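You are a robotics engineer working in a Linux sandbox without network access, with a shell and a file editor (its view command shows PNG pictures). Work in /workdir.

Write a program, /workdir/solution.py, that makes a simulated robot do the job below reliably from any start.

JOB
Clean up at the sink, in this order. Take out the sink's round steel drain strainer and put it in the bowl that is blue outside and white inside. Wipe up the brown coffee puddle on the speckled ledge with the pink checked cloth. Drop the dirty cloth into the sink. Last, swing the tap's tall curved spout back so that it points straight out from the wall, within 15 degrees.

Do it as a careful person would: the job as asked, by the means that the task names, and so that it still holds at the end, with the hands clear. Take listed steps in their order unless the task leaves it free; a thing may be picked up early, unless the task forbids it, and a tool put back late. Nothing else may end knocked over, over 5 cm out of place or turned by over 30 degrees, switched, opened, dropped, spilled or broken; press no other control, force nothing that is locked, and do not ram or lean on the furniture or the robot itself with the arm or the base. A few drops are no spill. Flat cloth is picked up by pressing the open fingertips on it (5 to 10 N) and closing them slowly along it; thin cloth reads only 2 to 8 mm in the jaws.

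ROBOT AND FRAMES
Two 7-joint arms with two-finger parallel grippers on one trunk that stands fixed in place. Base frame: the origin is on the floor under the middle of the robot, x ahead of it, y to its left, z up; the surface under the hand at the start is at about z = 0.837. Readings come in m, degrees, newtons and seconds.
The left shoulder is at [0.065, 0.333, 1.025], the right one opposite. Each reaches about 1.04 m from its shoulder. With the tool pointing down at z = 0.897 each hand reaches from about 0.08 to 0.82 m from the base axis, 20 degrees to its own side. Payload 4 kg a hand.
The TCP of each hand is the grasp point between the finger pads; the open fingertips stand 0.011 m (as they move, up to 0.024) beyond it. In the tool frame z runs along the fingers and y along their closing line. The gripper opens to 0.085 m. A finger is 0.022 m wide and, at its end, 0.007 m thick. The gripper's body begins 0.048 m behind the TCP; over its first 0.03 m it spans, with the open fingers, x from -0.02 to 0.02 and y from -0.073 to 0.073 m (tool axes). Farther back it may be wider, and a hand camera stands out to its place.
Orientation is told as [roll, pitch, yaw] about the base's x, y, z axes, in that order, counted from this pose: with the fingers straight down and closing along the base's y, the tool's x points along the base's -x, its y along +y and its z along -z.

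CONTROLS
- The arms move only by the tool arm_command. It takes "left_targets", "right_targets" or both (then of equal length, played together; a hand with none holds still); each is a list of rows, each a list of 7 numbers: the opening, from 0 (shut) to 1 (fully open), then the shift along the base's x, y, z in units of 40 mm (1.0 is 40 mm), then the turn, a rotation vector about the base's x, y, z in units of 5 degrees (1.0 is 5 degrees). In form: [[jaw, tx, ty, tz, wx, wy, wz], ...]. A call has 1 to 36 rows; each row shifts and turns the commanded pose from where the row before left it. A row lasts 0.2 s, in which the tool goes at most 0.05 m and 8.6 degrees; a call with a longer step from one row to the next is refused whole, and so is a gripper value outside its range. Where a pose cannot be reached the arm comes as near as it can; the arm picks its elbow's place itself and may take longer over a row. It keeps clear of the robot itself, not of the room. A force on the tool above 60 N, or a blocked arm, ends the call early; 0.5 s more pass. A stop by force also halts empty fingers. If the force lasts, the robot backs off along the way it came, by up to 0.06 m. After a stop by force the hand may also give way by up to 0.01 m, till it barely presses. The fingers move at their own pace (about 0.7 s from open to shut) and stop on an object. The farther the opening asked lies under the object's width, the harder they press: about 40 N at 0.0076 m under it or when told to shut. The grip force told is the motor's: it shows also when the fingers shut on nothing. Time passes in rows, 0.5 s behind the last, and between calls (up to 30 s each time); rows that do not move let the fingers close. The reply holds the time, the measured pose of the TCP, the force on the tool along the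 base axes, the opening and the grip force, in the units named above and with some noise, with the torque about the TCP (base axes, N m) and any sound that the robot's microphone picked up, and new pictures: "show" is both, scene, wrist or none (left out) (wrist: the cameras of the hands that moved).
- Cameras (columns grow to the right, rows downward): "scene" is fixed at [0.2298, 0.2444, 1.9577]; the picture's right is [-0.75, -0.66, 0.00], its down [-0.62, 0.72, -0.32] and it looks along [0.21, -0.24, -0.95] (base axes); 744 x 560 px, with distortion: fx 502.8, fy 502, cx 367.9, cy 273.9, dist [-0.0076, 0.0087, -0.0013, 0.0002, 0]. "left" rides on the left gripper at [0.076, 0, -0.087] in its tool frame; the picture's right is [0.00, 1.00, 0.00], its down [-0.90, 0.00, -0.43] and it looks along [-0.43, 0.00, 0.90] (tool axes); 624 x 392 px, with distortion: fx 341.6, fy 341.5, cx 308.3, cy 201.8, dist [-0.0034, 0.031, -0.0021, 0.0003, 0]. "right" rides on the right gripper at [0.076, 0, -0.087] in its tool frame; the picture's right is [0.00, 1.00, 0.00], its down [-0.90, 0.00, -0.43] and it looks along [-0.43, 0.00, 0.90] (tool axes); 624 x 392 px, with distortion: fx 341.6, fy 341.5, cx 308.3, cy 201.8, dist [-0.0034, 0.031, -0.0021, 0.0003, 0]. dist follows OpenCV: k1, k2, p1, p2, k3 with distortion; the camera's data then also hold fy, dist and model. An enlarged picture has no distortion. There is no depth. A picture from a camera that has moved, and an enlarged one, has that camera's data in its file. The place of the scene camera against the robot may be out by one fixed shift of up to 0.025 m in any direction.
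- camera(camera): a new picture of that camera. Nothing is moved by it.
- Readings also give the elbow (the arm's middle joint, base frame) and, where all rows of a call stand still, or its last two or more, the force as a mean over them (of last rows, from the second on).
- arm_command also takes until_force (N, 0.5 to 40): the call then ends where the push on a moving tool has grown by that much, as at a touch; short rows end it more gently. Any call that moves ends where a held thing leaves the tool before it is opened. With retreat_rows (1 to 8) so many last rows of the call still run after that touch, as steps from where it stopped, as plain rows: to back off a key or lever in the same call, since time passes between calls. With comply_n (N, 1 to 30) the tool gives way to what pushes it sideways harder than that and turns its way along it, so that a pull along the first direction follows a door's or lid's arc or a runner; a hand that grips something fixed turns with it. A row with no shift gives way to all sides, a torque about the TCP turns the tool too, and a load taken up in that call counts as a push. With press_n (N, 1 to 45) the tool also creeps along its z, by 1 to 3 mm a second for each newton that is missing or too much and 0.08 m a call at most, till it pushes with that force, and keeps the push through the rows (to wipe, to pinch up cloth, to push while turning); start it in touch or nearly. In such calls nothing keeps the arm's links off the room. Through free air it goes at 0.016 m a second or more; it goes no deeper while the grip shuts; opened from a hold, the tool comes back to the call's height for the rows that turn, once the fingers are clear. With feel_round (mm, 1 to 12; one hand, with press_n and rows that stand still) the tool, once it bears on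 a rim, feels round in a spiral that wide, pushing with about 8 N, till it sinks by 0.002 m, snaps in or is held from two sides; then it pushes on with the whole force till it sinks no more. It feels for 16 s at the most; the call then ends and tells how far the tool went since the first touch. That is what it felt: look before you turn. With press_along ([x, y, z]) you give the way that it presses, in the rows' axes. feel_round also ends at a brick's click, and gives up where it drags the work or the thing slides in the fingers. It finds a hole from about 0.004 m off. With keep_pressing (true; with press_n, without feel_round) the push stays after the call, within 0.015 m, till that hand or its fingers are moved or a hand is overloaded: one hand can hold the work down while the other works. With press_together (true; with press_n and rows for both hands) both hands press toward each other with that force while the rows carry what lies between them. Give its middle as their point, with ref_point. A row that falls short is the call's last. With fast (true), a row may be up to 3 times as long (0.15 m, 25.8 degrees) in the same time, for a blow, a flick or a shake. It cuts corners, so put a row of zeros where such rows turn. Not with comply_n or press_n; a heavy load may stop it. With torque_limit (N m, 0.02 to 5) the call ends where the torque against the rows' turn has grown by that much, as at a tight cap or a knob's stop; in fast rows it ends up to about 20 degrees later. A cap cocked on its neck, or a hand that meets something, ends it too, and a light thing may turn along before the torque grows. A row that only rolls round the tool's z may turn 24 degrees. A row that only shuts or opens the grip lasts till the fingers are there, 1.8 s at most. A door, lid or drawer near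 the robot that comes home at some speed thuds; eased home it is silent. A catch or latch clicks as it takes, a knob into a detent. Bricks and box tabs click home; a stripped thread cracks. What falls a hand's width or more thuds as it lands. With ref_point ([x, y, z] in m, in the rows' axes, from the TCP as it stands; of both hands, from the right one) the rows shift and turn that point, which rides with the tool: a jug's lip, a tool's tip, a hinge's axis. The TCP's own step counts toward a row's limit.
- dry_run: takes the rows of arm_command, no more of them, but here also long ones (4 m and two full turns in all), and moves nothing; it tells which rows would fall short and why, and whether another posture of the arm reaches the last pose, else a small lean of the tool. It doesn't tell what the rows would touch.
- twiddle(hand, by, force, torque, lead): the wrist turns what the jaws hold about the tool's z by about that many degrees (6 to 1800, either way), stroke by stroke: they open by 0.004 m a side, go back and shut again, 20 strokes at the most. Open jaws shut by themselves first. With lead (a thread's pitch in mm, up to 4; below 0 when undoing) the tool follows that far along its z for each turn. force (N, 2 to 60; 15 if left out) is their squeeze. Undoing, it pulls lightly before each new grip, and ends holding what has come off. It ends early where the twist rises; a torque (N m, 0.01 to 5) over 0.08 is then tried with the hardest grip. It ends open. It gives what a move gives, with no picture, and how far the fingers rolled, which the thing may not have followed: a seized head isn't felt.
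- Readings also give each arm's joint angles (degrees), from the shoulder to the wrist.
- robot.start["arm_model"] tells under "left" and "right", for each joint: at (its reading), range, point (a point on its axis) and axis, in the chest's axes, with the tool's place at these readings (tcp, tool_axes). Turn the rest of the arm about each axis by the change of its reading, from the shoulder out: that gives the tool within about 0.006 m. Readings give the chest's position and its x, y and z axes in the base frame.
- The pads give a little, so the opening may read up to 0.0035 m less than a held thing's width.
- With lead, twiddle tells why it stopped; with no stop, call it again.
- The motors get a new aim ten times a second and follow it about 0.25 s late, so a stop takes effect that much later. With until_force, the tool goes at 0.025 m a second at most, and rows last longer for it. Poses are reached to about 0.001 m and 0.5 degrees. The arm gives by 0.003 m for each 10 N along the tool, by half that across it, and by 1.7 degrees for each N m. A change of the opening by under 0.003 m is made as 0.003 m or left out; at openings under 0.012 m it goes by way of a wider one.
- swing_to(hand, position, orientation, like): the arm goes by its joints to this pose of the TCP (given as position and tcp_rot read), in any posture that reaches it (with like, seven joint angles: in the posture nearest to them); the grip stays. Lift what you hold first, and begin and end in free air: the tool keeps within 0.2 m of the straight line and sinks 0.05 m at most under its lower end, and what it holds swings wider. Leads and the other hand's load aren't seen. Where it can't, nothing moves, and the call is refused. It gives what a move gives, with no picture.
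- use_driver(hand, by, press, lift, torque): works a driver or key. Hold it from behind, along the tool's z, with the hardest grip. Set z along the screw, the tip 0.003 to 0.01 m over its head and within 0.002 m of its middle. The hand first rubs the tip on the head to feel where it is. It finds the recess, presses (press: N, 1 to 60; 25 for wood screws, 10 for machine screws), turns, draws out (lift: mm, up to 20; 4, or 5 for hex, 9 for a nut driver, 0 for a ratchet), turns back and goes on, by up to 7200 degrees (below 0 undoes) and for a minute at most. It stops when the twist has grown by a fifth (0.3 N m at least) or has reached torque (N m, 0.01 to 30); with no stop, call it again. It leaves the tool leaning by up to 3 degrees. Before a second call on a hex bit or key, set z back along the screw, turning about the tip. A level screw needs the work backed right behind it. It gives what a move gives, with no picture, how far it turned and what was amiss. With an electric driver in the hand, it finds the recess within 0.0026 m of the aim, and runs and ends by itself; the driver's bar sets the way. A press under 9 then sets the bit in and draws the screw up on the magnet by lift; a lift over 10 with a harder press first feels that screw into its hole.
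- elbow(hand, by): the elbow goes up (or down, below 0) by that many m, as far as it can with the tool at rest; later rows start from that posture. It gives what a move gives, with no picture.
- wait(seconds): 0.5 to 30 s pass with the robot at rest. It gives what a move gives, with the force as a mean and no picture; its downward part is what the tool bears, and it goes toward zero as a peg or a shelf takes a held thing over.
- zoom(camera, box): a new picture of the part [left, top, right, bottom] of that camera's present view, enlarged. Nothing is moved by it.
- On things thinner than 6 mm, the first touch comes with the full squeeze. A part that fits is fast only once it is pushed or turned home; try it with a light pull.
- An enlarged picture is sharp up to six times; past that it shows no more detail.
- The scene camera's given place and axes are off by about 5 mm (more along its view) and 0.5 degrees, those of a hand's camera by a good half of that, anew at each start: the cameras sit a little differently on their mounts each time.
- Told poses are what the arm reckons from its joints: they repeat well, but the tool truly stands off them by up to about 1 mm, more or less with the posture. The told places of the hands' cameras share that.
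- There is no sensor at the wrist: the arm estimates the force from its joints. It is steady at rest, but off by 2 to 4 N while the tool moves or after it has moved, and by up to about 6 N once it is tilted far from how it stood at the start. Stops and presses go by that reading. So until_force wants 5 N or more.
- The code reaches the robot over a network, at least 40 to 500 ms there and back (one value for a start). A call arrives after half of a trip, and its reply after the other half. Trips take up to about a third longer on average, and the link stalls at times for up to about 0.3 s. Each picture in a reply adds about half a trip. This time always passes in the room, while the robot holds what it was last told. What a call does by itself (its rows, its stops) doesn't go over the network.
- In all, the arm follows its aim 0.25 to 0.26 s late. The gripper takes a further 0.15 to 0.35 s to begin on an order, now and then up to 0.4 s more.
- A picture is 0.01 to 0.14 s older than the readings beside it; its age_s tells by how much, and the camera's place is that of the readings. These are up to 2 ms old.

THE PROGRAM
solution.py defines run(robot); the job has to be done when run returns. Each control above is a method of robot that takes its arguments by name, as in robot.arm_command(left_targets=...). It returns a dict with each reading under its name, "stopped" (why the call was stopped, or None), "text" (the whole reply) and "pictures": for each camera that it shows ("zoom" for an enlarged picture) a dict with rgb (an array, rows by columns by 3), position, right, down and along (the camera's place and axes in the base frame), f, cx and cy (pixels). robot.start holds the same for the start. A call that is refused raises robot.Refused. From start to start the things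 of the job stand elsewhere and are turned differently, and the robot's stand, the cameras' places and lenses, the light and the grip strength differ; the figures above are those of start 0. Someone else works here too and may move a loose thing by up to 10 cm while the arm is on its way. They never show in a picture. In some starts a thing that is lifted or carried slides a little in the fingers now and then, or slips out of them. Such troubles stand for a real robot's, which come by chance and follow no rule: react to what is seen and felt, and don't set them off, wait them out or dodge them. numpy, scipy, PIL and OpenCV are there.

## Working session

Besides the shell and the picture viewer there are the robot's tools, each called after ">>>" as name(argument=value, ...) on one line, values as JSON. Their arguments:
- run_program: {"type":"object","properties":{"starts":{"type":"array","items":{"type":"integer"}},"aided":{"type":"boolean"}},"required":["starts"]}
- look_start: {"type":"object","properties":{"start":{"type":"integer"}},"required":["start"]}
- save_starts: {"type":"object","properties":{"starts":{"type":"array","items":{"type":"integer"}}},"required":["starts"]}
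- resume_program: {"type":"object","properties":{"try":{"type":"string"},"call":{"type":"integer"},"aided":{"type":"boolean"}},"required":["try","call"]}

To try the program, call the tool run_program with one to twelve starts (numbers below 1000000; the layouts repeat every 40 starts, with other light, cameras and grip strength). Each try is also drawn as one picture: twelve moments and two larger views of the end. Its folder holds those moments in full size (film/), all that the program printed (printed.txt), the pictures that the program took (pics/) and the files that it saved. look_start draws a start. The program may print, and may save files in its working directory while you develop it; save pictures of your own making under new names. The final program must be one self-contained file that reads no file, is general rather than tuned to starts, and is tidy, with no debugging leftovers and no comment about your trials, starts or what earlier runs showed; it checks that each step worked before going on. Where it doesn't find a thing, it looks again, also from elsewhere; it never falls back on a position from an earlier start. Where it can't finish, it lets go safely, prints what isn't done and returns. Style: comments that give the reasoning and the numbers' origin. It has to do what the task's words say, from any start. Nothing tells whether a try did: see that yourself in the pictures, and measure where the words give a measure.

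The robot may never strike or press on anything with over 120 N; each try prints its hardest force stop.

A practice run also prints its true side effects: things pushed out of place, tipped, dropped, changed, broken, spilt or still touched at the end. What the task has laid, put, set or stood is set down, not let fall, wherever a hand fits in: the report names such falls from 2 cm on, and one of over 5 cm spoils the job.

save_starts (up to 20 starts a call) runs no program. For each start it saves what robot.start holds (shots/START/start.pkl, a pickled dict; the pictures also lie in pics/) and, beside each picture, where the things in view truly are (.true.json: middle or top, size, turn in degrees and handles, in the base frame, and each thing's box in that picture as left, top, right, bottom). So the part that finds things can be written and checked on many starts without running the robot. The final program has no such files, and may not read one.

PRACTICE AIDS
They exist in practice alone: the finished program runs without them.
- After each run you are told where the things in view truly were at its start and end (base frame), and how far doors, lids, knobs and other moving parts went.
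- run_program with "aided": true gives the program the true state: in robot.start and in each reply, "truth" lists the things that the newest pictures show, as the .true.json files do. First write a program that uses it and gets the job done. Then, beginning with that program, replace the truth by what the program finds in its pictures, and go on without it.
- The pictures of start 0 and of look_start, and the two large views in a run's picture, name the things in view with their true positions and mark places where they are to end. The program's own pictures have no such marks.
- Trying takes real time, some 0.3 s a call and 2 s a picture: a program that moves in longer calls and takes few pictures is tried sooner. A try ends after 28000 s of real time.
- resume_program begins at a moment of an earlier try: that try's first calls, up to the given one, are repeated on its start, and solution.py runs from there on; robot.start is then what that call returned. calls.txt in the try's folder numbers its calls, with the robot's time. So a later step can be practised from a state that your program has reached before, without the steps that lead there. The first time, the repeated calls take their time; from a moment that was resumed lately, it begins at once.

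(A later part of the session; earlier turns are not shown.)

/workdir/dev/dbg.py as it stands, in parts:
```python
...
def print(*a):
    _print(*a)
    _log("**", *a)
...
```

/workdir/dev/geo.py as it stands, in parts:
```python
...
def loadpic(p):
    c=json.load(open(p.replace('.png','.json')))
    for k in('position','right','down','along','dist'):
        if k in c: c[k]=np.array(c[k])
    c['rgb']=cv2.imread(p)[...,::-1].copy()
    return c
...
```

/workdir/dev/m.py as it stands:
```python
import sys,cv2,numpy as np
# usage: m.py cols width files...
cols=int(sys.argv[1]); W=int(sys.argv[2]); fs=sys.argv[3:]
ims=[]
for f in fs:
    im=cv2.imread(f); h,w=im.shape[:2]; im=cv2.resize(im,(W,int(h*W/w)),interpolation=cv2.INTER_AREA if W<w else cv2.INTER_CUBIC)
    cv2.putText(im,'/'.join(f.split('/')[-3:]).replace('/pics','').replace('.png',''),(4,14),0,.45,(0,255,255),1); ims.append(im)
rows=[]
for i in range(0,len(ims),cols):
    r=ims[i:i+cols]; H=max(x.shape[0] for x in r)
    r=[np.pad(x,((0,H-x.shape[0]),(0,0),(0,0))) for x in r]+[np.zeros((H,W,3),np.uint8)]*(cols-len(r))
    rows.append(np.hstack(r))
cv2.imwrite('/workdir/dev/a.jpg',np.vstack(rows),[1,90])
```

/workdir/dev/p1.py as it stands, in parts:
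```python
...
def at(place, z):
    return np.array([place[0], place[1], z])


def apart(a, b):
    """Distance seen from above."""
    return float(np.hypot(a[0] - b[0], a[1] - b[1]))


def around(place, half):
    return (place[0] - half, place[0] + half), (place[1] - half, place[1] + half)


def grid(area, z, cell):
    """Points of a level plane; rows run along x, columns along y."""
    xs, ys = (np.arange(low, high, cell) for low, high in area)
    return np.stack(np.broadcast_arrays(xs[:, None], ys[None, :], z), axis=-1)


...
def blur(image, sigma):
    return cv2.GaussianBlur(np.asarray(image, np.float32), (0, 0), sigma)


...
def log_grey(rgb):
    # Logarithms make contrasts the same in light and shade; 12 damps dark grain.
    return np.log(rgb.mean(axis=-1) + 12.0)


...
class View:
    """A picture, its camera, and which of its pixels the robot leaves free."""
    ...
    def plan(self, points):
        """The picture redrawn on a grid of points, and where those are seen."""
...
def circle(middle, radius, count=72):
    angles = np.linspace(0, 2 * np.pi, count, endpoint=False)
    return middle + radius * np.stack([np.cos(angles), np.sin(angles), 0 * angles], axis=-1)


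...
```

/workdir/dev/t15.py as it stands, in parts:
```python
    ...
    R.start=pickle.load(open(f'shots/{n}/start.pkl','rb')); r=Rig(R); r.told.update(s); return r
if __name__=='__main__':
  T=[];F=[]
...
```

>>> run_program(starts=[40,41,42,43,44,45,46,47], aided=true)

```text
start 40: the program ran to its end; ended at 190 s after 125 calls; force stops 0; side effects: strainer was dropped, not set down; sink strainer was let fall 30 cm into its place; picture: runs/013_start40/film.png
truly, at the start (base frame, m): sink strainer middle [0.793, 0.251, 0.62], turned -78.0 degrees; cereal bowl middle [0.273, -0.178, 0.871], turned 0.0 degrees; checked cloth middle [0.562, 0.163, 0.847], its own corners [[0.491, 0.113, 0.848], [0.487, 0.195, 0.842], [0.487, 0.197, 0.855], [0.484, 0.13, 0.852]], 19% lying open; sink top [0.789, 0.254, 0.643], turned -90.0 degrees; tap spout middle [0.999, 0.253, 1.075], turned to 45.0 degrees (shut 0.0, open 60.0)
truly, at the end (base frame, m): sink strainer middle [0.802, 0.255, 0.649], turned -73.0 degrees; cereal bowl middle [0.273, -0.178, 0.871], turned 0.0 degrees; checked cloth middle [0.562, 0.163, 0.847], its own corners [[0.491, 0.113, 0.848], [0.487, 0.195, 0.842], [0.487, 0.197, 0.855], [0.484, 0.13, 0.852]], 19% lying open; sink top [0.789, 0.254, 0.643], turned -90.0 degrees; tap spout middle [0.999, 0.253, 1.075], turned to 45.0 degrees (shut 0.0, open 60.0); cleaner spray trigger middle [0.37, -0.775, 1.014], turned to -0.0 degrees (shut 0.0, open 22.0); cleaner spray head middle [0.392, -0.784, 0.953], turned -20.0 degrees; nozzle cap middle [0.415, -0.89, 1.031], turned -110.0 degrees; cleaner spray bottle middle [0.41, -0.79, 0.921], turned -20.0 degrees; sponge middle [0.29, -0.68, 0.853]; mug middle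 [0.288, -0.782, 0.884], turned 70.0 degrees; sink plug middle [0.405, -0.68, 0.851], turned -90.0 degrees; top counter drawer middle [0.437, -0.364, 0.685], slid to 0.0 (shut 0.0, open 0.38); washing-up liquid middle [0.415, -0.89, 0.935], turned -110.0 degrees
truly, parts that move: tap spout turns from 0 (shut) to 60 (open) degrees: 45 at the start, 45 to 45 on the way, 45 at the end; cleaner spray trigger turns from 0 (shut) to 22 (open) degrees: -0 at the start, -0 to -0 on the way, -0 at the end; tap nozzle turns from 0 (shut) to 28 (open) degrees: -0 at the start, -0 to -0 on the way, -0 at the end; tap hose turns from 0 (shut) to 22 (open) degrees: -0 at the start, -0 to -0 on the way, -0 at the end; tap lever turns from 0 (shut) to 90 (open) degrees: 0 at the start, 0 to 0 on the way, 0 at the end; top counter drawer slides from 0 (shut) to 380 (open) mm: 0 at the start, 0 to 0 on the way, 0 at the end
Done: find the sink
DROP 1 from [0.79  0.251 0.698] row 0 of 25 hand [0.768 0.252 0.768] -> [([0.793, 0.25, 0.62], 0)]
Trying again: the held thing left the tool
DROP 2 from [0.79  0.251 0.699] row 8 of 25 hand [0.642 0.203 0.978] -> [([0.736, 0.269, 0.66], 2)]
Trying again: the held thing left the tool
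DROP 3 from [0.733 0.27  0.738] row 6 of 23 hand [0.641 0.203 0.977] -> [([0.802, 0.255, 0.649], 65)]
Trying again: the held thing left the tool
Trying again: the strainer was not found
Trying again: the strainer was not found
Not done: put the strainer in the bowl; wipe up the puddle; drop the cloth into the sink; swing the spout straight (the strainer was not found)

start 41: the program ran to its end; ended at 147 s after 146 calls; force stops 0; side effects: strainer was dropped, not set down; sink strainer was let fall 15 cm into its place; picture: runs/013_start41/film.png
truly, at the start (base frame, m): sink strainer middle [0.793, 0.301, 0.62], turned -78.0 degrees; cereal bowl middle [0.361, -0.088, 0.871], turned 107.0 degrees; checked cloth middle [0.562, 0.213, 0.847], its own corners [[0.491, 0.163, 0.848], [0.487, 0.245, 0.842], [0.487, 0.247, 0.855], [0.484, 0.18, 0.852]], 19% lying open; sink top [0.789, 0.304, 0.643], turned -90.0 degrees; tap spout middle [0.999, 0.303, 1.075], turned to 45.0 degrees (shut 0.0, open 60.0)
truly, at the end (base frame, m): sink strainer middle [0.802, 0.302, 0.647], turned -18.0 degrees; cereal bowl middle [0.361, -0.088, 0.871], turned 107.0 degrees; checked cloth middle [0.562, 0.213, 0.847], its own corners [[0.491, 0.163, 0.848], [0.487, 0.245, 0.842], [0.487, 0.247, 0.855], [0.484, 0.18, 0.852]], 19% lying open; sink top [0.789, 0.304, 0.643], turned -90.0 degrees; tap spout middle [0.999, 0.303, 1.075], turned to 45.0 degrees (shut 0.0, open 60.0); cleaner spray head middle [0.392, -0.619, 0.953], turned -20.0 degrees; cleaner spray trigger middle [0.37, -0.61, 1.014], turned to -0.0 degrees (shut 0.0, open 22.0); nozzle cap middle [0.415, -0.725, 1.031], turned -110.0 degrees; sponge middle [0.29, -0.515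, 0.853]; cleaner spray bottle middle [0.41, -0.625, 0.921], turned -20.0 degrees; sink plug middle [0.405, -0.515, 0.851], turned -90.0 degrees; washing-up liquid middle [0.415, -0.725, 0.935], turned -110.0 degrees; mug middle [0.288, -0.618, 0.884], turned 70.0 degrees; tumbler middle [0.29, -0.732, 0.883], turned -90.0 degrees; top counter drawer middle [0.437, -0.314, 0.685], slid to 0.0 (shut 0.0, open 0.38)
truly, parts that move: tap spout turns from 0 (shut) to 60 (open) degrees: 45 at the start, 45 to 45 on the way, 45 at the end; cleaner spray trigger turns from 0 (shut) to 22 (open) degrees: -0 at the start, -0 to -0 on the way, -0 at the end; tap nozzle turns from 0 (shut) to 28 (open) degrees: -0 at the start, -0 to -0 on the way, -0 at the end; tap hose turns from 0 (shut) to 22 (open) degrees: -0 at the start, -0 to -0 on the way, -0 at the end; tap lever turns from 0 (shut) to 90 (open) degrees: 0 at the start, 0 to 0 on the way, 0 at the end; top counter drawer slides from 0 (shut) to 380 (open) mm: 0 at the start, 0 to 0 on the way, 0 at the end
Done: find the sink
DROP 1 from [0.786 0.301 0.698] row 5 of 23 hand [0.709 0.304 0.941] -> [([0.802, 0.302, 0.647], 54)]
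Trying again: the held thing left the tool
Trying again: the strainer was not found
Trying again: the strainer was not found
Trying again: the strainer was not found
Trying again: the strainer was not found
Not done: put the strainer in the bowl; wipe up the puddle; drop the cloth into the sink; swing the spout straight (the strainer was not found)

start 42: the program ran to its end; ended at 70 s after 53 calls; force stops 0; side effects: none; picture: runs/013_start42/film.png
truly, at the start (base frame, m): sink strainer middle [0.843, 0.301, 0.62], turned -78.0 degrees; cereal bowl middle [0.449, -0.216, 0.871], turned -128.0 degrees; checked cloth middle [0.612, 0.213, 0.847], its own corners [[0.541, 0.163, 0.848], [0.537, 0.245, 0.842], [0.537, 0.247, 0.855], [0.534, 0.18, 0.852]], 19% lying open; sink top [0.839, 0.304, 0.643], turned -90.0 degrees; tap spout middle [1.049, 0.303, 1.075], turned to 45.0 degrees (shut 0.0, open 60.0)
truly, at the end (base frame, m): sink strainer middle [0.812, 0.311, 0.66], turned -104.0 degrees; cereal bowl middle [0.449, -0.216, 0.871], turned -128.0 degrees; checked cloth middle [0.613, 0.213, 0.846], its own corners [[0.542, 0.164, 0.848], [0.537, 0.245, 0.842], [0.54, 0.247, 0.855], [0.536, 0.182, 0.854]], 19% lying open; sink top [0.839, 0.304, 0.643], turned -90.0 degrees; tap spout middle [1.049, 0.303, 1.075], turned to 45.0 degrees (shut 0.0, open 60.0); tap nozzle middle [0.928, 0.201, 1.048], turned to -0.0 degrees (shut 0.0, open 28.0); cleaner spray trigger middle [0.392, -0.77, 1.014], turned to -0.0 degrees (shut 0.0, open 22.0); cleaner spray head middle [0.414, -0.778, 0.953], turned -20.0 degrees; tap lever middle [1.009, 0.306, 0.96], turned to 0.0 degrees (shut 0.0, open 90.0); tap hose middle [1.006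, 0.27, 1.183], turned to -0.0 degrees (shut 0.0, open 22.0); nozzle cap middle [0.437, -0.885, 1.031], turned -110.0 degrees; sponge middle [0.312, -0.675, 0.853]; cleaner spray bottle middle [0.432, -0.785, 0.921], turned -20.0 degrees; mug middle [0.31, -0.778, 0.884], turned 70.0 degrees; sink plug middle [0.427, -0.675, 0.851], turned -90.0 degrees; washing-up liquid middle [0.437, -0.885, 0.935], turned -110.0 degrees
truly, parts that move: tap spout turns from 0 (shut) to 60 (open) degrees: 45 at the start, 45 to 45 on the way, 45 at the end; tap nozzle turns from 0 (shut) to 28 (open) degrees: -0 at the start, -0 to -0 on the way, -0 at the end; tap hose turns from 0 (shut) to 22 (open) degrees: -0 at the start, -0 to -0 on the way, -0 at the end; tap lever turns from 0 (shut) to 90 (open) degrees: 0 at the start, 0 to 0 on the way, 0 at the end; cleaner spray trigger turns from 0 (shut) to 22 (open) degrees: -0 at the start, -0 to -0 on the way, -0 at the end
Done: find the sink
DROP 1 from [0.839 0.304 0.634] row 1 of 7 hand [0.84  0.304 0.677] -> [([0.843, 0.301, 0.62], 0)]
Trying again: the held thing left the tool
DROP 2 from [0.84  0.304 0.7  ] row 12 of 25 hand [0.631 0.115 0.983] -> [([0.812, 0.311, 0.66], 179)]
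Trying again: the held thing left the tool
Trying again: the strainer is no longer where it was seen
Trying again: the strainer is no longer where it was seen
Trying again: the strainer is no longer where it was seen
Not done: put the strainer in the bowl; wipe up the puddle; drop the cloth into the sink; swing the spout straight (the strainer is no longer where it was seen)

start 43: the program ran to its end; ended at 112 s after 90 calls; force stops 0; side effects: cloth was laid on the spill, not wiped over it; picture: runs/013_start43/film.png
truly, at the start (base frame, m): sink strainer middle [0.793, 0.201, 0.62], turned -78.0 degrees; cereal bowl middle [0.441, -0.149, 0.871], turned 61.0 degrees; checked cloth middle [0.562, 0.113, 0.847], its own corners [[0.491, 0.063, 0.848], [0.487, 0.145, 0.842], [0.487, 0.147, 0.855], [0.484, 0.08, 0.852]], 19% lying open; sink top [0.789, 0.204, 0.643], turned -90.0 degrees; tap spout middle [0.999, 0.203, 1.075], turned to 45.0 degrees (shut 0.0, open 60.0)
truly, at the end (base frame, m): sink strainer middle [0.443, -0.148, 0.863], turned -119.0 degrees; cereal bowl middle [0.441, -0.149, 0.871], turned 61.0 degrees; checked cloth middle [0.562, 0.115, 0.846], its own corners [[0.493, 0.063, 0.848], [0.486, 0.145, 0.842], [0.487, 0.145, 0.855], [0.486, 0.08, 0.852]], 19% lying open; sink top [0.789, 0.204, 0.643], turned -90.0 degrees; tap spout middle [0.999, 0.203, 1.075], turned to 45.0 degrees (shut 0.0, open 60.0); cleaner spray head middle [0.392, -0.733, 0.953], turned -20.0 degrees; cleaner spray trigger middle [0.37, -0.724, 1.014], turned to -0.0 degrees (shut 0.0, open 22.0); nozzle cap middle [0.415, -0.839, 1.031], turned -110.0 degrees; cleaner spray bottle middle [0.41, -0.739, 0.921], turned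 -20.0 degrees; mug middle [0.288, -0.732, 0.884], turned 70.0 degrees; sponge middle [0.29, -0.629, 0.853]; top counter drawer middle [0.437, -0.414, 0.685], slid to 0.0 (shut 0.0, open 0.38); washing-up liquid middle [0.415, -0.839, 0.935], turned -110.0 degrees; sink plug middle [0.405, -0.629, 0.851], turned -90.0 degrees; tumbler middle [0.29, -0.846, 0.883], turned -90.0 degrees
truly, parts that move: tap spout turns from 0 (shut) to 60 (open) degrees: 45 at the start, 45 to 45 on the way, 45 at the end; cleaner spray trigger turns from 0 (shut) to 22 (open) degrees: -0 at the start, -0 to -0 on the way, -0 at the end; tap nozzle turns from 0 (shut) to 28 (open) degrees: -0 at the start, -0 to -0 on the way, -0 at the end; tap hose turns from 0 (shut) to 22 (open) degrees: -0 at the start, -0 to -0 on the way, -0 at the end; tap lever turns from 0 (shut) to 90 (open) degrees: 0 at the start, 0 to 0 on the way, 0 at the end; top counter drawer slides from 0 (shut) to 380 (open) mm: 0 at the start, 0 to 0 on the way, 0 at the end
Done: find the sink
DROP 1 from [0.791 0.204 0.698] row 12 of 21 hand [0.547 0.033 0.986] -> [([0.587, 0.06, 0.867], 20)]
Trying again: the held thing left the tool
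Trying again: the fingers met something on their way to the knob
DROP 2 from [0.595 0.026 0.876] row 2 of 7 hand [0.593 0.027 0.93 ] -> [([0.596, 0.026, 0.857], 0)]
Trying again: the held thing left the tool
DROP 3 from [0.591 0.026 0.877] row 3 of 7 hand [0.592 0.025 0.941] -> [([0.594, 0.023, 0.857], 0)]
Trying again: the held thing left the tool
Done: put the strainer in the bowl
Done: wipe up the puddle
Done: drop the cloth into the sink
Done: swing the spout straight

start 44: the program ran to its end; ended at 60 s after 46 calls; force stops 0; side effects: strainer was dropped, not set down; sink strainer was let fall 16 cm into its place; picture: runs/013_start44/film.png
truly, at the start (base frame, m): sink strainer middle [0.793, 0.201, 0.62], turned -78.0 degrees; cereal bowl middle [0.325, -0.325, 0.871], turned 83.0 degrees; checked cloth middle [0.562, 0.113, 0.847], its own corners [[0.491, 0.063, 0.848], [0.487, 0.145, 0.842], [0.487, 0.147, 0.855], [0.484, 0.08, 0.852]], 19% lying open; sink top [0.789, 0.204, 0.643], turned -90.0 degrees; tap spout middle [0.999, 0.203, 1.075], turned to 45.0 degrees (shut 0.0, open 60.0)
truly, at the end (base frame, m): sink strainer middle [0.799, 0.195, 0.657], turned 179.0 degrees; cereal bowl middle [0.325, -0.325, 0.871], turned 83.0 degrees; checked cloth middle [0.562, 0.113, 0.847], its own corners [[0.491, 0.063, 0.848], [0.487, 0.145, 0.842], [0.487, 0.147, 0.855], [0.484, 0.08, 0.852]], 19% lying open; sink top [0.789, 0.204, 0.643], turned -90.0 degrees; tap spout middle [0.999, 0.203, 1.075], turned to 45.0 degrees (shut 0.0, open 60.0); tap nozzle middle [0.878, 0.101, 1.048], turned to -0.0 degrees (shut 0.0, open 28.0); tap lever middle [0.959, 0.206, 0.96], turned to 0.0 degrees (shut 0.0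, open 90.0); tap hose middle [0.956, 0.17, 1.183], turned to -0.0 degrees (shut 0.0, open 22.0); cleaner spray trigger middle [0.342, -0.87, 1.014], turned to -0.0 degrees (shut 0.0, open 22.0); cleaner spray head middle [0.364, -0.878, 0.953], turned -20.0 degrees; sponge middle [0.262, -0.775, 0.853]; nozzle cap middle [0.387, -0.985, 1.031], turned -110.0 degrees; cleaner spray bottle middle [0.382, -0.885, 0.921], turned -20.0 degrees; sink plug middle [0.377, -0.775, 0.851], turned -90.0 degrees
truly, parts that move: tap spout turns from 0 (shut) to 60 (open) degrees: 45 at the start, 45 to 45 on the way, 45 at the end; tap nozzle turns from 0 (shut) to 28 (open) degrees: -0 at the start, -0 to -0 on the way, -0 at the end; tap hose turns from 0 (shut) to 22 (open) degrees: -0 at the start, -0 to -0 on the way, -0 at the end; tap lever turns from 0 (shut) to 90 (open) degrees: 0 at the start, 0 to 0 on the way, 0 at the end; cleaner spray trigger turns from 0 (shut) to 22 (open) degrees: -0 at the start, -0 to -0 on the way, -0 at the end
Done: find the sink
DROP 1 from [0.789 0.203 0.699] row 5 of 26 hand [0.712 0.206 0.941] -> [([0.799, 0.195, 0.657], 165)]
Trying again: the held thing left the tool
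Trying again: the strainer is no longer where it was seen
Trying again: the strainer is no longer where it was seen
Trying again: the strainer is no longer where it was seen
Trying again: the strainer is no longer where it was seen
Not done: put the strainer in the bowl; wipe up the puddle; drop the cloth into the sink; swing the spout straight (the strainer is no longer where it was seen)

start 45: the program ran to its end; ended at 141 s after 146 calls; force stops 0; side effects: strainer was dropped, not set down; cloth was laid on the spill, not wiped over it; sink strainer was let fall 26 cm into its place; picture: runs/013_start45/film.png
truly, at the start (base frame, m): sink strainer middle [0.793, 0.201, 0.62], turned -78.0 degrees; cereal bowl middle [0.338, -0.38, 0.871], turned 124.0 degrees; checked cloth middle [0.562, 0.113, 0.847], its own corners [[0.491, 0.063, 0.848], [0.487, 0.145, 0.842], [0.487, 0.147, 0.855], [0.484, 0.08, 0.852]], 19% lying open; sink top [0.789, 0.204, 0.643], turned -90.0 degrees; tap spout middle [0.999, 0.203, 1.075], turned to 45.0 degrees (shut 0.0, open 60.0)
truly, at the end (base frame, m): sink strainer middle [0.874, 0.113, 0.662], turned -114.0 degrees; cereal bowl middle [0.338, -0.38, 0.871], turned 124.0 degrees; checked cloth middle [0.577, 0.114, 0.842], its own corners [[0.502, 0.069, 0.849], [0.503, 0.151, 0.842], [0.514, 0.154, 0.856], [0.502, 0.09, 0.854]], 17% lying open; sink top [0.789, 0.204, 0.643], turned -90.0 degrees; tap spout middle [0.999, 0.203, 1.075], turned to 45.0 degrees (shut 0.0, open 60.0); cleaner spray trigger middle [0.37, -0.84, 1.014], turned to -0.0 degrees (shut 0.0, open 22.0); cleaner spray head middle [0.392, -0.849, 0.953], turned -20.0 degrees; nozzle cap middle [0.415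, -0.955, 1.031], turned -110.0 degrees; sponge middle [0.29, -0.745, 0.853]; cleaner spray bottle middle [0.41, -0.855, 0.921], turned -20.0 degrees; sink plug middle [0.405, -0.745, 0.851], turned -90.0 degrees; mug middle [0.288, -0.848, 0.884], turned 70.0 degrees; top counter drawer middle [0.437, -0.414, 0.685], slid to 0.0 (shut 0.0, open 0.38)
truly, parts that move: tap spout turns from 0 (shut) to 60 (open) degrees: 45 at the start, 45 to 45 on the way, 45 at the end; cleaner spray trigger turns from 0 (shut) to 22 (open) degrees: -0 at the start, -0 to -0 on the way, -0 at the end; tap nozzle turns from 0 (shut) to 28 (open) degrees: -0 at the start, -0 to -0 on the way, -0 at the end; tap hose turns from 0 (shut) to 22 (open) degrees: -0 at the start, -0 to -0 on the way, -0 at the end; tap lever turns from 0 (shut) to 90 (open) degrees: 0 at the start, 0 to 0 on the way, 0 at the end; top counter drawer slides from 0 (shut) to 380 (open) mm: 0 at the start, 0 to 0 on the way, 0 at the end
Done: find the sink
DROP 1 from [0.789 0.203 0.699] row 10 of 27 hand [0.613 0.076 0.98 ] -> [([0.888, 0.116, 0.662], 2)]
Trying again: the held thing left the tool
Trying again: the strainer was not found
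Trying again: the strainer was not found
Trying again: the strainer was not found
Trying again: the strainer was not found
Not done: put the strainer in the bowl; wipe up the puddle; drop the cloth into the sink; swing the spout straight (the strainer was not found)

start 46: the program ran to its end; ended at 64 s after 46 calls; force stops 0; side effects: cloth was laid on the spill, not wiped over it; picture: runs/013_start46/film.png
truly, at the start (base frame, m): sink strainer middle [0.793, 0.251, 0.62], turned -78.0 degrees; cereal bowl middle [0.404, -0.152, 0.871], turned -103.0 degrees; checked cloth middle [0.562, 0.163, 0.847], its own corners [[0.491, 0.113, 0.848], [0.487, 0.195, 0.842], [0.487, 0.197, 0.855], [0.484, 0.13, 0.852]], 19% lying open; sink top [0.789, 0.254, 0.643], turned -90.0 degrees; tap spout middle [0.999, 0.253, 1.075], turned to 45.0 degrees (shut 0.0, open 60.0)
truly, at the end (base frame, m): sink strainer middle [0.783, 0.249, 0.658], turned 29.0 degrees; cereal bowl middle [0.404, -0.152, 0.871], turned -103.0 degrees; checked cloth middle [0.565, 0.163, 0.846], its own corners [[0.492, 0.115, 0.848], [0.49, 0.197, 0.842], [0.493, 0.199, 0.855], [0.487, 0.134, 0.854]], 19% lying open; sink top [0.789, 0.254, 0.643], turned -90.0 degrees; tap spout middle [0.999, 0.253, 1.075], turned to 45.0 degrees (shut 0.0, open 60.0); tap nozzle middle [0.878, 0.151, 1.048], turned to -0.0 degrees (shut 0.0, open 28.0); cleaner spray head middle [0.392, -0.641, 0.953], turned -20.0 degrees; cleaner spray trigger middle [0.37, -0.632, 1.014], turned to -0.0 degrees (shut 0.0, open 22.0); nozzle cap middle [0.415, -0.747, 1.031], turned -110.0 degrees; tap lever middle [0.959, 0.255, 0.96], turned to 0.0 degrees (shut 0.0, open 90.0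); tap hose middle [0.956, 0.22, 1.183], turned to -0.0 degrees (shut 0.0, open 22.0); cleaner spray bottle middle [0.41, -0.647, 0.921], turned -20.0 degrees; mug middle [0.288, -0.64, 0.884], turned 70.0 degrees; washing-up liquid middle [0.415, -0.747, 0.935], turned -110.0 degrees; tumbler middle [0.29, -0.754, 0.883], turned -90.0 degrees; sponge middle [0.29, -0.537, 0.853]
truly, parts that move: tap spout turns from 0 (shut) to 60 (open) degrees: 45 at the start, 45 to 45 on the way, 45 at the end; cleaner spray trigger turns from 0 (shut) to 22 (open) degrees: -0 at the start, -0 to -0 on the way, -0 at the end; tap nozzle turns from 0 (shut) to 28 (open) degrees: -0 at the start, -0 to -0 on the way, -0 at the end; tap hose turns from 0 (shut) to 22 (open) degrees: -0 at the start, -0 to -0 on the way, -0 at the end; tap lever turns from 0 (shut) to 90 (open) degrees: 0 at the start, 0 to 0 on the way, 0 at the end
Done: find the sink
DROP 1 from [0.789 0.25  0.699] row 9 of 23 hand [0.622 0.164 0.98 ] -> [([0.783, 0.249, 0.658], 164)]
Trying again: the held thing left the tool
Trying again: the strainer is no longer where it was seen
Trying again: the strainer is no longer where it was seen
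Trying again: the strainer is no longer where it was seen
Trying again: the strainer is no longer where it was seen
Not done: put the strainer in the bowl; wipe up the puddle; drop the cloth into the sink; swing the spout straight (the strainer is no longer where it was seen)

start 47: the program ran to its end; ended at 141 s after 135 calls; force stops 0; side effects: strainer was dropped, not set down; sink strainer was let fall 17 cm into its place; picture: runs/013_start47/film.png
truly, at the start (base frame, m): sink strainer middle [0.793, 0.201, 0.62], turned -78.0 degrees; cereal bowl middle [0.342, -0.074, 0.871], turned -50.0 degrees; checked cloth middle [0.562, 0.113, 0.847], its own corners [[0.491, 0.063, 0.848], [0.487, 0.145, 0.842], [0.487, 0.147, 0.855], [0.484, 0.08, 0.852]], 19% lying open; sink top [0.789, 0.204, 0.643], turned -90.0 degrees; tap spout middle [0.999, 0.203, 1.075], turned to 45.0 degrees (shut 0.0, open 60.0)
truly, at the end (base frame, m): sink strainer middle [0.79, 0.193, 0.646], turned 4.0 degrees; cereal bowl middle [0.342, -0.074, 0.871], turned -50.0 degrees; checked cloth middle [0.562, 0.113, 0.847], its own corners [[0.491, 0.063, 0.848], [0.487, 0.145, 0.842], [0.487, 0.147, 0.855], [0.484, 0.08, 0.852]], 19% lying open; sink top [0.789, 0.204, 0.643], turned -90.0 degrees; tap spout middle [0.999, 0.203, 1.075], turned to 45.0 degrees (shut 0.0, open 60.0); cleaner spray trigger middle [0.37, -0.788, 1.014], turned to -0.0 degrees (shut 0.0, open 22.0); cleaner spray head middle [0.392, -0.797, 0.953], turned -20.0 degrees; nozzle cap middle [0.415, -0.903, 1.031], turned -110.0 degrees; sponge middle [0.29, -0.693, 0.853]; cleaner spray bottle middle [0.41, -0.803, 0.921], turned -20.0 degrees; mug middle [0.288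, -0.796, 0.884], turned 70.0 degrees; sink plug middle [0.405, -0.693, 0.851], turned -90.0 degrees; top counter drawer middle [0.437, -0.414, 0.685], slid to 0.0 (shut 0.0, open 0.38)
truly, parts that move: tap spout turns from 0 (shut) to 60 (open) degrees: 45 at the start, 45 to 45 on the way, 45 at the end; tap nozzle turns from 0 (shut) to 28 (open) degrees: -0 at the start, -0 to -0 on the way, -0 at the end; tap hose turns from 0 (shut) to 22 (open) degrees: -0 at the start, -0 to -0 on the way, -0 at the end; tap lever turns from 0 (shut) to 90 (open) degrees: 0 at the start, 0 to 0 on the way, 0 at the end; top counter drawer slides from 0 (shut) to 380 (open) mm: 0 at the start, 0 to 0 on the way, 0 at the end; cleaner spray trigger turns from 0 (shut) to 22 (open) degrees: -0 at the start, -0 to -0 on the way, -0 at the end
Done: find the sink
DROP 1 from [0.788 0.201 0.699] row 1 of 22 hand [0.756 0.203 0.802] -> [([0.793, 0.202, 0.62], 0)]
Trying again: the held thing left the tool
DROP 2 from [0.789 0.202 0.699] row 4 of 22 hand [0.723 0.206 0.906] -> [([0.79, 0.193, 0.646], 46)]
Trying again: the held thing left the tool
Trying again: the strainer was not found
Trying again: the strainer was not found
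Trying again: the strainer was not found
Not done: put the strainer in the bowl; wipe up the puddle; drop the cloth into the sink; swing the spout straight (the strainer was not found)
```

```bash
cd /workdir
python3 - <<'E'
import sys; sys.path.insert(0,'dev')
from t15 import *
out=[]
for n in (40,41,47,42,44,46,45,43):
    d=f'runs/013_start{n}'
    L=open(d+'/log.txt').read().split('\n')
    drops=[i for i,l in enumerate(L) if 'DROP' in l]
    i0=drops[0] if n==43 else drops[-1]
    calls=open(d+'/calls.txt').read().split('\n')
    # number of the sabotage call
    k=max(int(re.search(r'#(\d+)',l)[1]) for l in L[:i0] if '  #' in l)+2*sum(1 for x in drops if x<=i0)
    z=sorted(glob.glob(d+'/pics/*.png'))
    sc=[i for i,p in enumerate(z) if 'scene' in p]
    print(n,k,[p.split('/')[-1][:-4] for p in z][5:34])
E
```

```text
40 49 ['007_left', '010_left', '011_zoom', '013_left', '020_scene', '023_scene', '024_left', '026_left', '027_zoom', '030_left', '037_scene', '041_scene', '042_left', '044_left', '045_zoom', '046_zoom', '049_left', '055_scene', '059_scene', '060_left', '062_left', '063_zoom', '064_zoom', '067_left', '068_zoom', '069_zoom', '072_left', '073_zoom', '075_left']
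41 20 ['007_left', '009_left', '010_zoom', '013_left', '019_scene', '022_scene', '023_left', '025_left', '026_zoom', '027_zoom', '029_left', '030_zoom', '031_zoom', '034_left', '035_zoom', '037_left', '038_zoom', '039_zoom', '042_left', '043_zoom', '044_zoom', '046_left', '047_zoom', '048_zoom', '051_left', '052_zoom', '054_left', '055_zoom', '058_left']
47 34 ['007_left', '009_left', '010_zoom', '013_left', '019_scene', '022_scene', '023_left', '025_left', '026_zoom', '029_left', '035_scene', '038_scene', '039_left', '041_left', '042_zoom', '043_zoom', '045_left', '046_zoom', '047_zoom', '050_left', '051_zoom', '053_left', '054_zoom', '055_zoom', '058_left', '059_zoom', '060_zoom', '062_left', '063_zoom']
42 32 ['007_left', '009_left', '010_zoom', '013_left', '020_scene', '021_left', '023_left', '024_zoom', '027_left', '033_scene', '037_scene', '038_left', '040_left', '041_zoom', '044_left', '046_left', '047_zoom', '050_left', '052_left', '053_zoom', '056_left', '058_left', '059_zoom', '062_left']
44 20 ['007_left', '009_left', '010_zoom', '013_left', '019_scene', '022_scene', '023_left', '025_left', '026_zoom', '028_left', '031_left', '032_zoom', '034_left', '037_left', '038_zoom', '040_left', '043_left', '044_zoom', '046_left', '049_left', '050_zoom', '052_left']
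46 20 ['007_left', '009_left', '010_zoom', '013_left', '019_scene', '023_scene', '024_left', '026_left', '027_zoom', '029_left', '032_left', '033_zoom', '035_left', '038_left', '039_zoom', '041_left', '044_left', '045_zoom', '047_left', '050_left', '051_zoom', '053_left']
45 20 ['007_left', '009_left', '010_zoom', '013_left', '019_scene', '022_scene', '023_left', '025_left', '026_zoom', '027_zoom', '029_left', '030_zoom', '031_zoom', '034_left', '035_zoom', '037_left', '038_zoom', '039_zoom', '042_left', '043_zoom', '044_zoom', '046_left', '047_zoom', '048_zoom', '051_left', '052_zoom', '054_left', '055_zoom', '058_left']
43 20 ['007_left', '009_left', '010_zoom', '013_left', '019_scene', '023_scene', '024_left', '026_left', '027_zoom', '028_zoom', '031_left', '032_zoom', '033_zoom', '035_left', '036_zoom', '039_left', '040_zoom', '041_zoom', '043_left', '044_zoom', '045_zoom', '048_left', '054_left', '055_zoom', '056_zoom', '058_left', '065_scene', '066_left', '068_left']
```

```bash
cd /workdir; r=runs/013_start; python3 dev/m.py 4 340 ${r}40/pics/063_zoom.png ${r}41/pics/026_zoom.png ${r}47/pics/042_zoom.png ${r}42/pics/041_zoom.png ${r}44/pics/026_zoom.png ${r}46/pics/027_zoom.png ${r}45/pics/026_zoom.png ${r}45/pics/027_zoom.png ${r}41/pics/025_left.png ${r}42/pics/044_left.png ${r}45/pics/025_left.png ${r}43/pics/026_left.png
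```

```text
(no output)
```

View /workdir/dev/a.jpg

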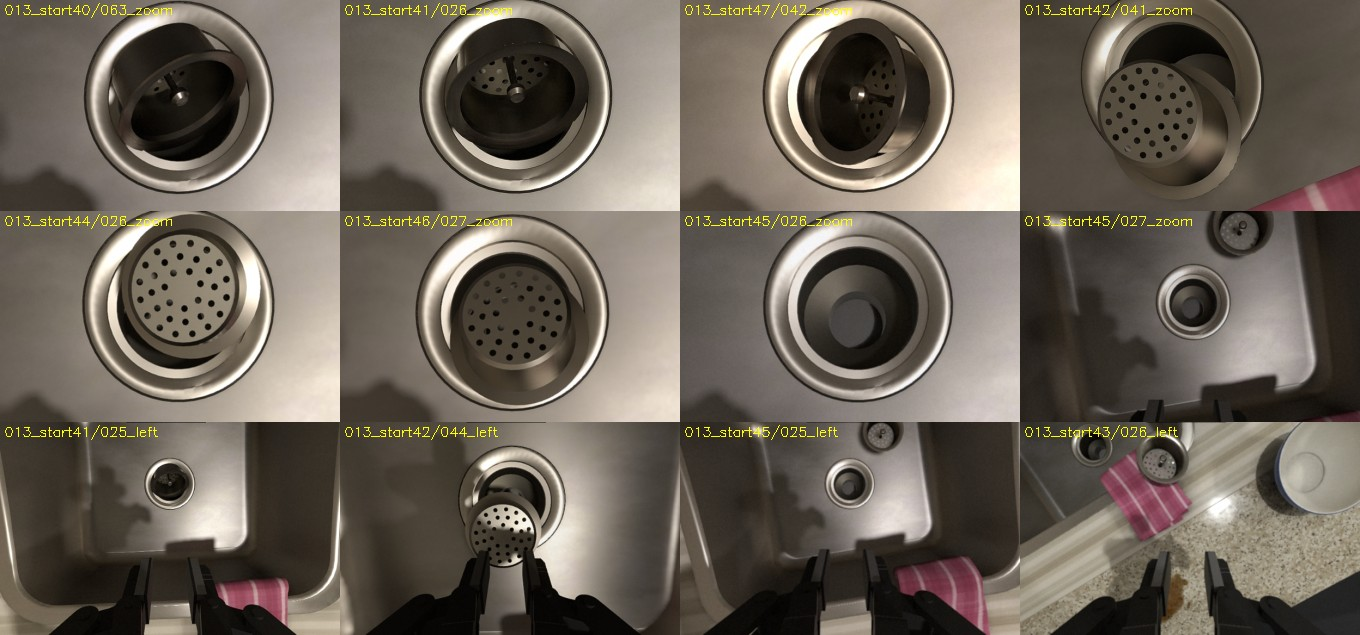

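```bash
cd /workdir; python3 - <<'E'
import sys; sys.path.insert(0,'dev')
from t15 import *
for d in sorted(glob.glob('runs/01[123]_start*')):
    L=open(d+'/log.txt').read().split('\n')
    f=[l for l in L if 'fit_hole' in l or '#' in l]
    out=[];prev=''
    for l in f:
        if 'fit_hole' in l and '#' in prev:
            m=re.search(r'\(([\d.]+), \[(.*)\]',l); out.append((float(m[1]),round(float(m[2].split()[2]),3)))
        prev=l
    print(d[5:],out[:3])
E
grep -E "fit_hole|DROP|zoom" runs/013_start42/log.txt runs/013_start44/log.txt runs/013_start43/log.txt | cut -d: -f2- | cut -c1-110 | sed -n '7,16p;26,32p;44,62p'
```

```text
     fit_hole_pattern -> (1.000, [0.8434 0.3025 0.6066]) [0.0s]
     fit_hole_pattern -> (1.006, [0.8434 0.3025 0.607 ]) [0.0s]
     fit_hole_pattern -> (0.957, [0.8444 0.3032 0.6025]) [0.0s]
** DROP 2 from [0.84  0.304 0.7  ] row 12 of 25 hand [0.631 0.115 0.983] -> [([0.812, 0.311, 0.66], 179)]
  #31 zoom {'camera': 'left', 'box': [114, 3, 199, 91]} t=47.5
     fit_hole_pattern -> (0.366, [0.85   0.3288 0.6114]) [0.0s]
     fit_hole_pattern -> (0.894, [0.8108 0.3084 0.6827]) [0.0s]
  #36 zoom {'camera': 'left', 'box': [259, 66, 359, 169]} t=54.1
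     fit_hole_pattern -> (0.954, [0.8128 0.313  0.6812]) [0.0s]
  #41 zoom {'camera': 'left', 'box': [259, 66, 359, 169]} t=59.3
     fit_hole_pattern -> (0.958, [0.7938 0.1999 0.6824]) [0.0s]
  #26 zoom {'camera': 'left', 'box': [255, 67, 355, 170]} t=38.6
     fit_hole_pattern -> (0.958, [0.7937 0.2    0.6825]) [0.0s]
  #31 zoom {'camera': 'left', 'box': [256, 67, 357, 169]} t=44.0
     fit_hole_pattern -> (0.962, [0.7937 0.1998 0.6824]) [0.0s]
  #36 zoom {'camera': 'left', 'box': [257, 69, 358, 172]} t=49.4
     fit_hole_pattern -> (0.958, [0.7936 0.1999 0.6822]) [0.0s]
  #25 zoom {'camera': 'left', 'box': [256, 66, 357, 169]} t=40.7
  #26 zoom {'camera': 'left', 'box': [161, 0, 452, 260]} t=40.7
  #29 zoom {'camera': 'left', 'box': [164, 0, 418, 40]} t=44.6
  #32 zoom {'camera': 'left', 'box': [257, 67, 358, 170]} t=48.3
  #33 zoom {'camera': 'left', 'box': [163, 0, 452, 261]} t=48.3
  #36 zoom {'camera': 'left', 'box': [86, 87, 168, 170]} t=51.8
  #37 zoom {'camera': 'left', 'box': [5, 4, 244, 244]} t=51.8
     fit_hole_pattern -> (0.810, [0.5879 0.0648 0.8599]) [0.0s]
     fit_hole_pattern -> (0.807, [0.5879 0.0648 0.8599]) [0.0s]
     fit_hole_pattern -> (0.649, [0.5886 0.0672 0.8515]) [0.0s]
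     fit_hole_pattern -> (0.651, [0.5886 0.0672 0.8515]) [0.0s]
  #45 zoom {'camera': 'left', 'box': [135, 4, 219, 93]} t=61.1
  #46 zoom {'camera': 'left', 'box': [53, 0, 298, 171]} t=61.1
     fit_hole_pattern -> (0.718, [0.5978 0.0293 0.8458]) [0.0s]
     fit_hole_pattern -> (0.717, [0.5978 0.0293 0.8458]) [0.0s]
     fit_hole_pattern -> (0.722, [0.5993 0.0279 0.8437]) [0.0s]
     fit_hole_pattern -> (0.735, [0.5993 0.0279 0.8438]) [0.0s]
** DROP 2 from [0.595 0.026 0.876] row 2 of 7 hand [0.593 0.027 0.93 ] -> [([0.596, 0.026, 0.857], 0)]
  #56 zoom {'camera': 'left', 'box': [112, 32, 196, 118]} t=75.2Traceback (most recent call last):
  File "<stdin>", line 9, in <module>
ValueError: could not convert string to float: '0.6092])'
```

```bash
cd /workdir; python3 - <<'E'
import sys; sys.path.insert(0,'dev')
from t15 import *
A=[]
for d in sorted(glob.glob('runs/01[123]_start*')):
    L=open(d+'/log.txt').read().split('\n')
    f=[l for l in L if 'fit_hole' in l or '#' in l]
    out=[];prev=''
    for l in f:
        if 'fit_hole' in l and '#' in prev:
            m=re.search(r'\(([\d.]+), \[(.*?)\]',l); out.append((float(m[1]),round(float(m[2].split()[2]),4)))
        prev=l
    A.append([*out[0],*out[1]])
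A=np.array(A); print('lookout score,z / close score,z'); print(A.min(0),A.mean(0).round(4),A.max(0))
E
grep -E "DROP|#|fit_hole" runs/013_start43/log.txt | cut -c1-150 | sed -n '38,62p'; ls runs/013_start43/pics | grep png | sed -n '24,32p'
```

```text
lookout score,z / close score,z
[0.997  0.6035 0.905  0.5993] [1.0114 0.6098 0.9642 0.6064] [1.021  0.6157 1.008  0.6128]
  #32 zoom {'camera': 'left', 'box': [257, 67, 358, 170]} t=48.3
  #33 zoom {'camera': 'left', 'box': [163, 0, 452, 261]} t=48.3
  #34 arm_command left n=9 {} t=51.8 p=[0.5288, 0.0112, 1.0875] r=[-0.1, 20.3, 146.1] q=[30 21 -6 77  3 62 -3] F=[1.1, 1.0, -0.3] gap=0.0241 gf=0.2 re
  #35 camera {'camera': 'left'} t=51.8
  #36 zoom {'camera': 'left', 'box': [86, 87, 168, 170]} t=51.8
  #37 zoom {'camera': 'left', 'box': [5, 4, 244, 244]} t=51.8
     fit_hole_pattern -> (0.810, [0.5879 0.0648 0.8599]) [0.0s]
     fit_hole_pattern -> (0.807, [0.5879 0.0648 0.8599]) [0.0s]
  #38 arm_command left n=6 {} t=54.8 p=[0.5748, 0.0723, 0.9451] r=[0.0, 15.8, 152.9] q=[25 30 -2 87  1 47  0] F=[4.0, 1.0, 1.1] gap=0.0241 gf=0.0 real
  #39 camera {'camera': 'left'} t=54.8
     fit_hole_pattern -> (0.649, [0.5886 0.0672 0.8515]) [0.0s]
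     fit_hole_pattern -> (0.651, [0.5886 0.0672 0.8515]) [0.0s]
  #40 arm_command left n=3 {} t=56.5 p=[0.5843, 0.0688, 0.9053] r=[0.0, 15.7, 152.9] q=[25 34 -2 88  1 42  0] F=[0.8, -1.2, 0.2] gap=0.0241 gf=0.0 rea
  #41 arm_command left n=6 {'until_force': 8.0} t=57.8 p=[0.5853, 0.0684, 0.9022] r=[0.1, 15.8, 152.9] q=[25 35 -2 88  1 41  0] F=[0.7, -0.4, 1.9] gap
  #42 arm_command left n=6 {'until_force': 8.0} t=59.1 p=[0.5851, 0.0684, 0.9021] r=[0.1, 16.1, 152.9] q=[25 34 -2 89  1 41  0] F=[1.1, 0.9, 2.2] gap=
  #43 arm_command left n=7 {} t=61.1 p=[0.486, 0.1174, 1.0868] r=[0.1, 19.7, 153.6] q=[24  9 -3 93  0 59  0] F=[0.8, 1.8, 0.1] gap=0.0241 gf=0.1 real=
  #44 camera {'camera': 'left'} t=61.1
  #45 zoom {'camera': 'left', 'box': [135, 4, 219, 93]} t=61.1
  #46 zoom {'camera': 'left', 'box': [53, 0, 298, 171]} t=61.1
     fit_hole_pattern -> (0.718, [0.5978 0.0293 0.8458]) [0.0s]
     fit_hole_pattern -> (0.717, [0.5978 0.0293 0.8458]) [0.0s]
  #47 arm_command left n=7 {} t=64.3 p=[0.5843, 0.0364, 0.9444] r=[-0.3, 16.2, 150.9] q=[28 33 -3 82  3 48 -2] F=[2.1, 0.9, 0.8] gap=0.0241 gf=0.0 rea
  #48 camera {'camera': 'left'} t=64.3
     fit_hole_pattern -> (0.722, [0.5993 0.0279 0.8437]) [0.0s]
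     fit_hole_pattern -> (0.735, [0.5993 0.0279 0.8438]) [0.0s]
043_left.png
044_zoom.png
045_zoom.png
048_left.png
054_left.png
055_zoom.png
056_zoom.png
058_left.png
065_scene.png
```

```bash
cd /workdir; cat > dev/t16.py <<'E'
import sys; sys.path.insert(0,'dev')
from t15 import *
import time
OUTLINE=((0.043,0.017),(0.0355,0.017),(0.031,-0.017))
def edge_field(view, points):
    rgb, seen = view.plan(points)
    gx, gy = np.gradient(blur(log_grey(rgb), 0.6))
    strength = blur(gx * gx + gy * gy, 0.8) + 0.02 ** 2
    return (blur(gx * gx - gy * gy, 0.8) + 2j * blur(gx * gy, 0.8)) / strength * seen
def curves_for(tilt,heading):
    angles=np.linspace(0,2*np.pi,180,endpoint=False); t=np.radians(tilt)
    return np.array([(h*np.sin(t)+r*np.cos(t)*np.cos(angles)+1j*r*np.sin(angles))*np.exp(1j*np.radians(heading)) for r,h in OUTLINE])
def find_on_edge(view,z,area,cell=.0015):
    points=grid(area,z,cell); field=edge_field(view,points); reach=int(.05/cell)
    best=[]
    for tilt in range(34,78,7):
        for heading in range(0,360,10):
            c=curves_for(tilt,heading)/cell
            step=np.roll(c,1,axis=1)-np.roll(c,-1,axis=1)
            k=np.zeros((2*reach+1,)*2,complex)
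            np.add.at(k,(np.rint(reach-c.real).astype(int),np.rint(reach-c.imag).astype(int)),-np.conj(step)**2/np.abs(step)/np.abs(step).sum())
            s=fftconvolve(field,k,'same').real
            i=np.unravel_index(s.argmax(),s.shape); best.append((s[i],points[i],tilt,heading))
    return sorted(best,key=lambda b:-b[0])
if __name__=='__main__':
    ims=[]
    for p,dr in [('40/pics/063_zoom',(.793,.251)),('41/pics/026_zoom',(.793,.301)),('47/pics/042_zoom',(.793,.201)),('40/pics/064_zoom',(.793,.251)),('41/pics/027_zoom',(.793,.301)),('47/pics/043_zoom',(.793,.201)),('41/pics/025_left',(.793,.301)),('41/pics/034_left',(.793,.301)),('42/pics/041_zoom',(.843,.301)),('45/pics/026_zoom',(.793,.201)),('45/pics/027_zoom',(.793,.201)),('41/pics/010_zoom',(.793,.301))]:
        v=View(loadpic(f'runs/013_start{p}.png')); t=time.time()
        area=around(dr,.13); b=find_on_edge(v,.655,area); s,pl,ti,he=b[0]
        other=[x for x in b if abs((x[3]-he+180)%360-180)>35 or apart(x[1],pl)>.01][0]
        print(p,round(s,3),pl.round(3),ti,he,'| next',round(other[0],3),other[1].round(3),other[2:],round(time.time()-t,1))
        pts=grid(around(dr,.075),.655,.0005); im=v.plan(pts)[0].astype(np.uint8)[...,::-1].copy()
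        im=np.clip(im*1.6,0,255).astype(np.uint8)
        for c in curves_for(ti,he):
            for q in c[::4]: cv2.circle(im,(int((pl[1]+q.imag-pts[0,0,1])/.0005),int((pl[0]+q.real-pts[0,0,0])/.0005)),1,(0,255,0),-1)
        ims.append(im[:300,:300][::-1,::-1])
    cv2.imwrite('dev/a.jpg',np.vstack([np.hstack(ims[i:i+4]) for i in range(0,12,4)]))
E
python3 dev/t16.py
```

```text
40/pics/063_zoom 0.687 [0.792 0.253 0.655] 34 30 | next 0.67 [0.774 0.238 0.655] (48, 30) 0.3
41/pics/026_zoom 0.684 [0.795 0.306 0.655] 41 200 | next 0.639 [0.793 0.3   0.655] (34, 330) 0.3
47/pics/042_zoom 0.69 [0.787 0.196 0.655] 41 60 | next 0.676 [0.798 0.217 0.655] (41, 240) 0.3
40/pics/064_zoom 0.682 [0.792 0.253 0.655] 34 30 | next 0.682 [0.774 0.238 0.655] (48, 30) 0.3
41/pics/027_zoom 0.68 [0.805 0.303 0.655] 34 200 | next 0.679 [0.795 0.302 0.655] (34, 180) 0.3
47/pics/043_zoom 0.707 [0.787 0.197 0.655] 41 60 | next 0.685 [0.799 0.217 0.655] (41, 240) 0.3
41/pics/025_left 0.678 [0.799 0.305 0.655] 48 190 | next 0.641 [0.787 0.311 0.655] (34, 350) 0.3
41/pics/034_left 0.005 [0.666 0.429 0.655] 62 30 | next 0.005 [0.67  0.419 0.655] (62, 20) 0.3
42/pics/041_zoom 0.506 [0.815 0.305 0.655] 34 110 | next 0.495 [0.809 0.312 0.655] (34, 330) 0.3
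45/pics/026_zoom 0.813 [0.784 0.199 0.655] 34 50 | next 0.806 [0.789 0.209 0.655] (34, 230) 0.3
45/pics/027_zoom 0.803 [0.786 0.199 0.655] 34 60 | next 0.799 [0.79  0.208 0.655] (34, 220) 0.3
41/pics/010_zoom 0.79 [0.79  0.305 0.655] 34 200 | next 0.788 [0.777 0.308 0.655] (34, 340) 0.3
```

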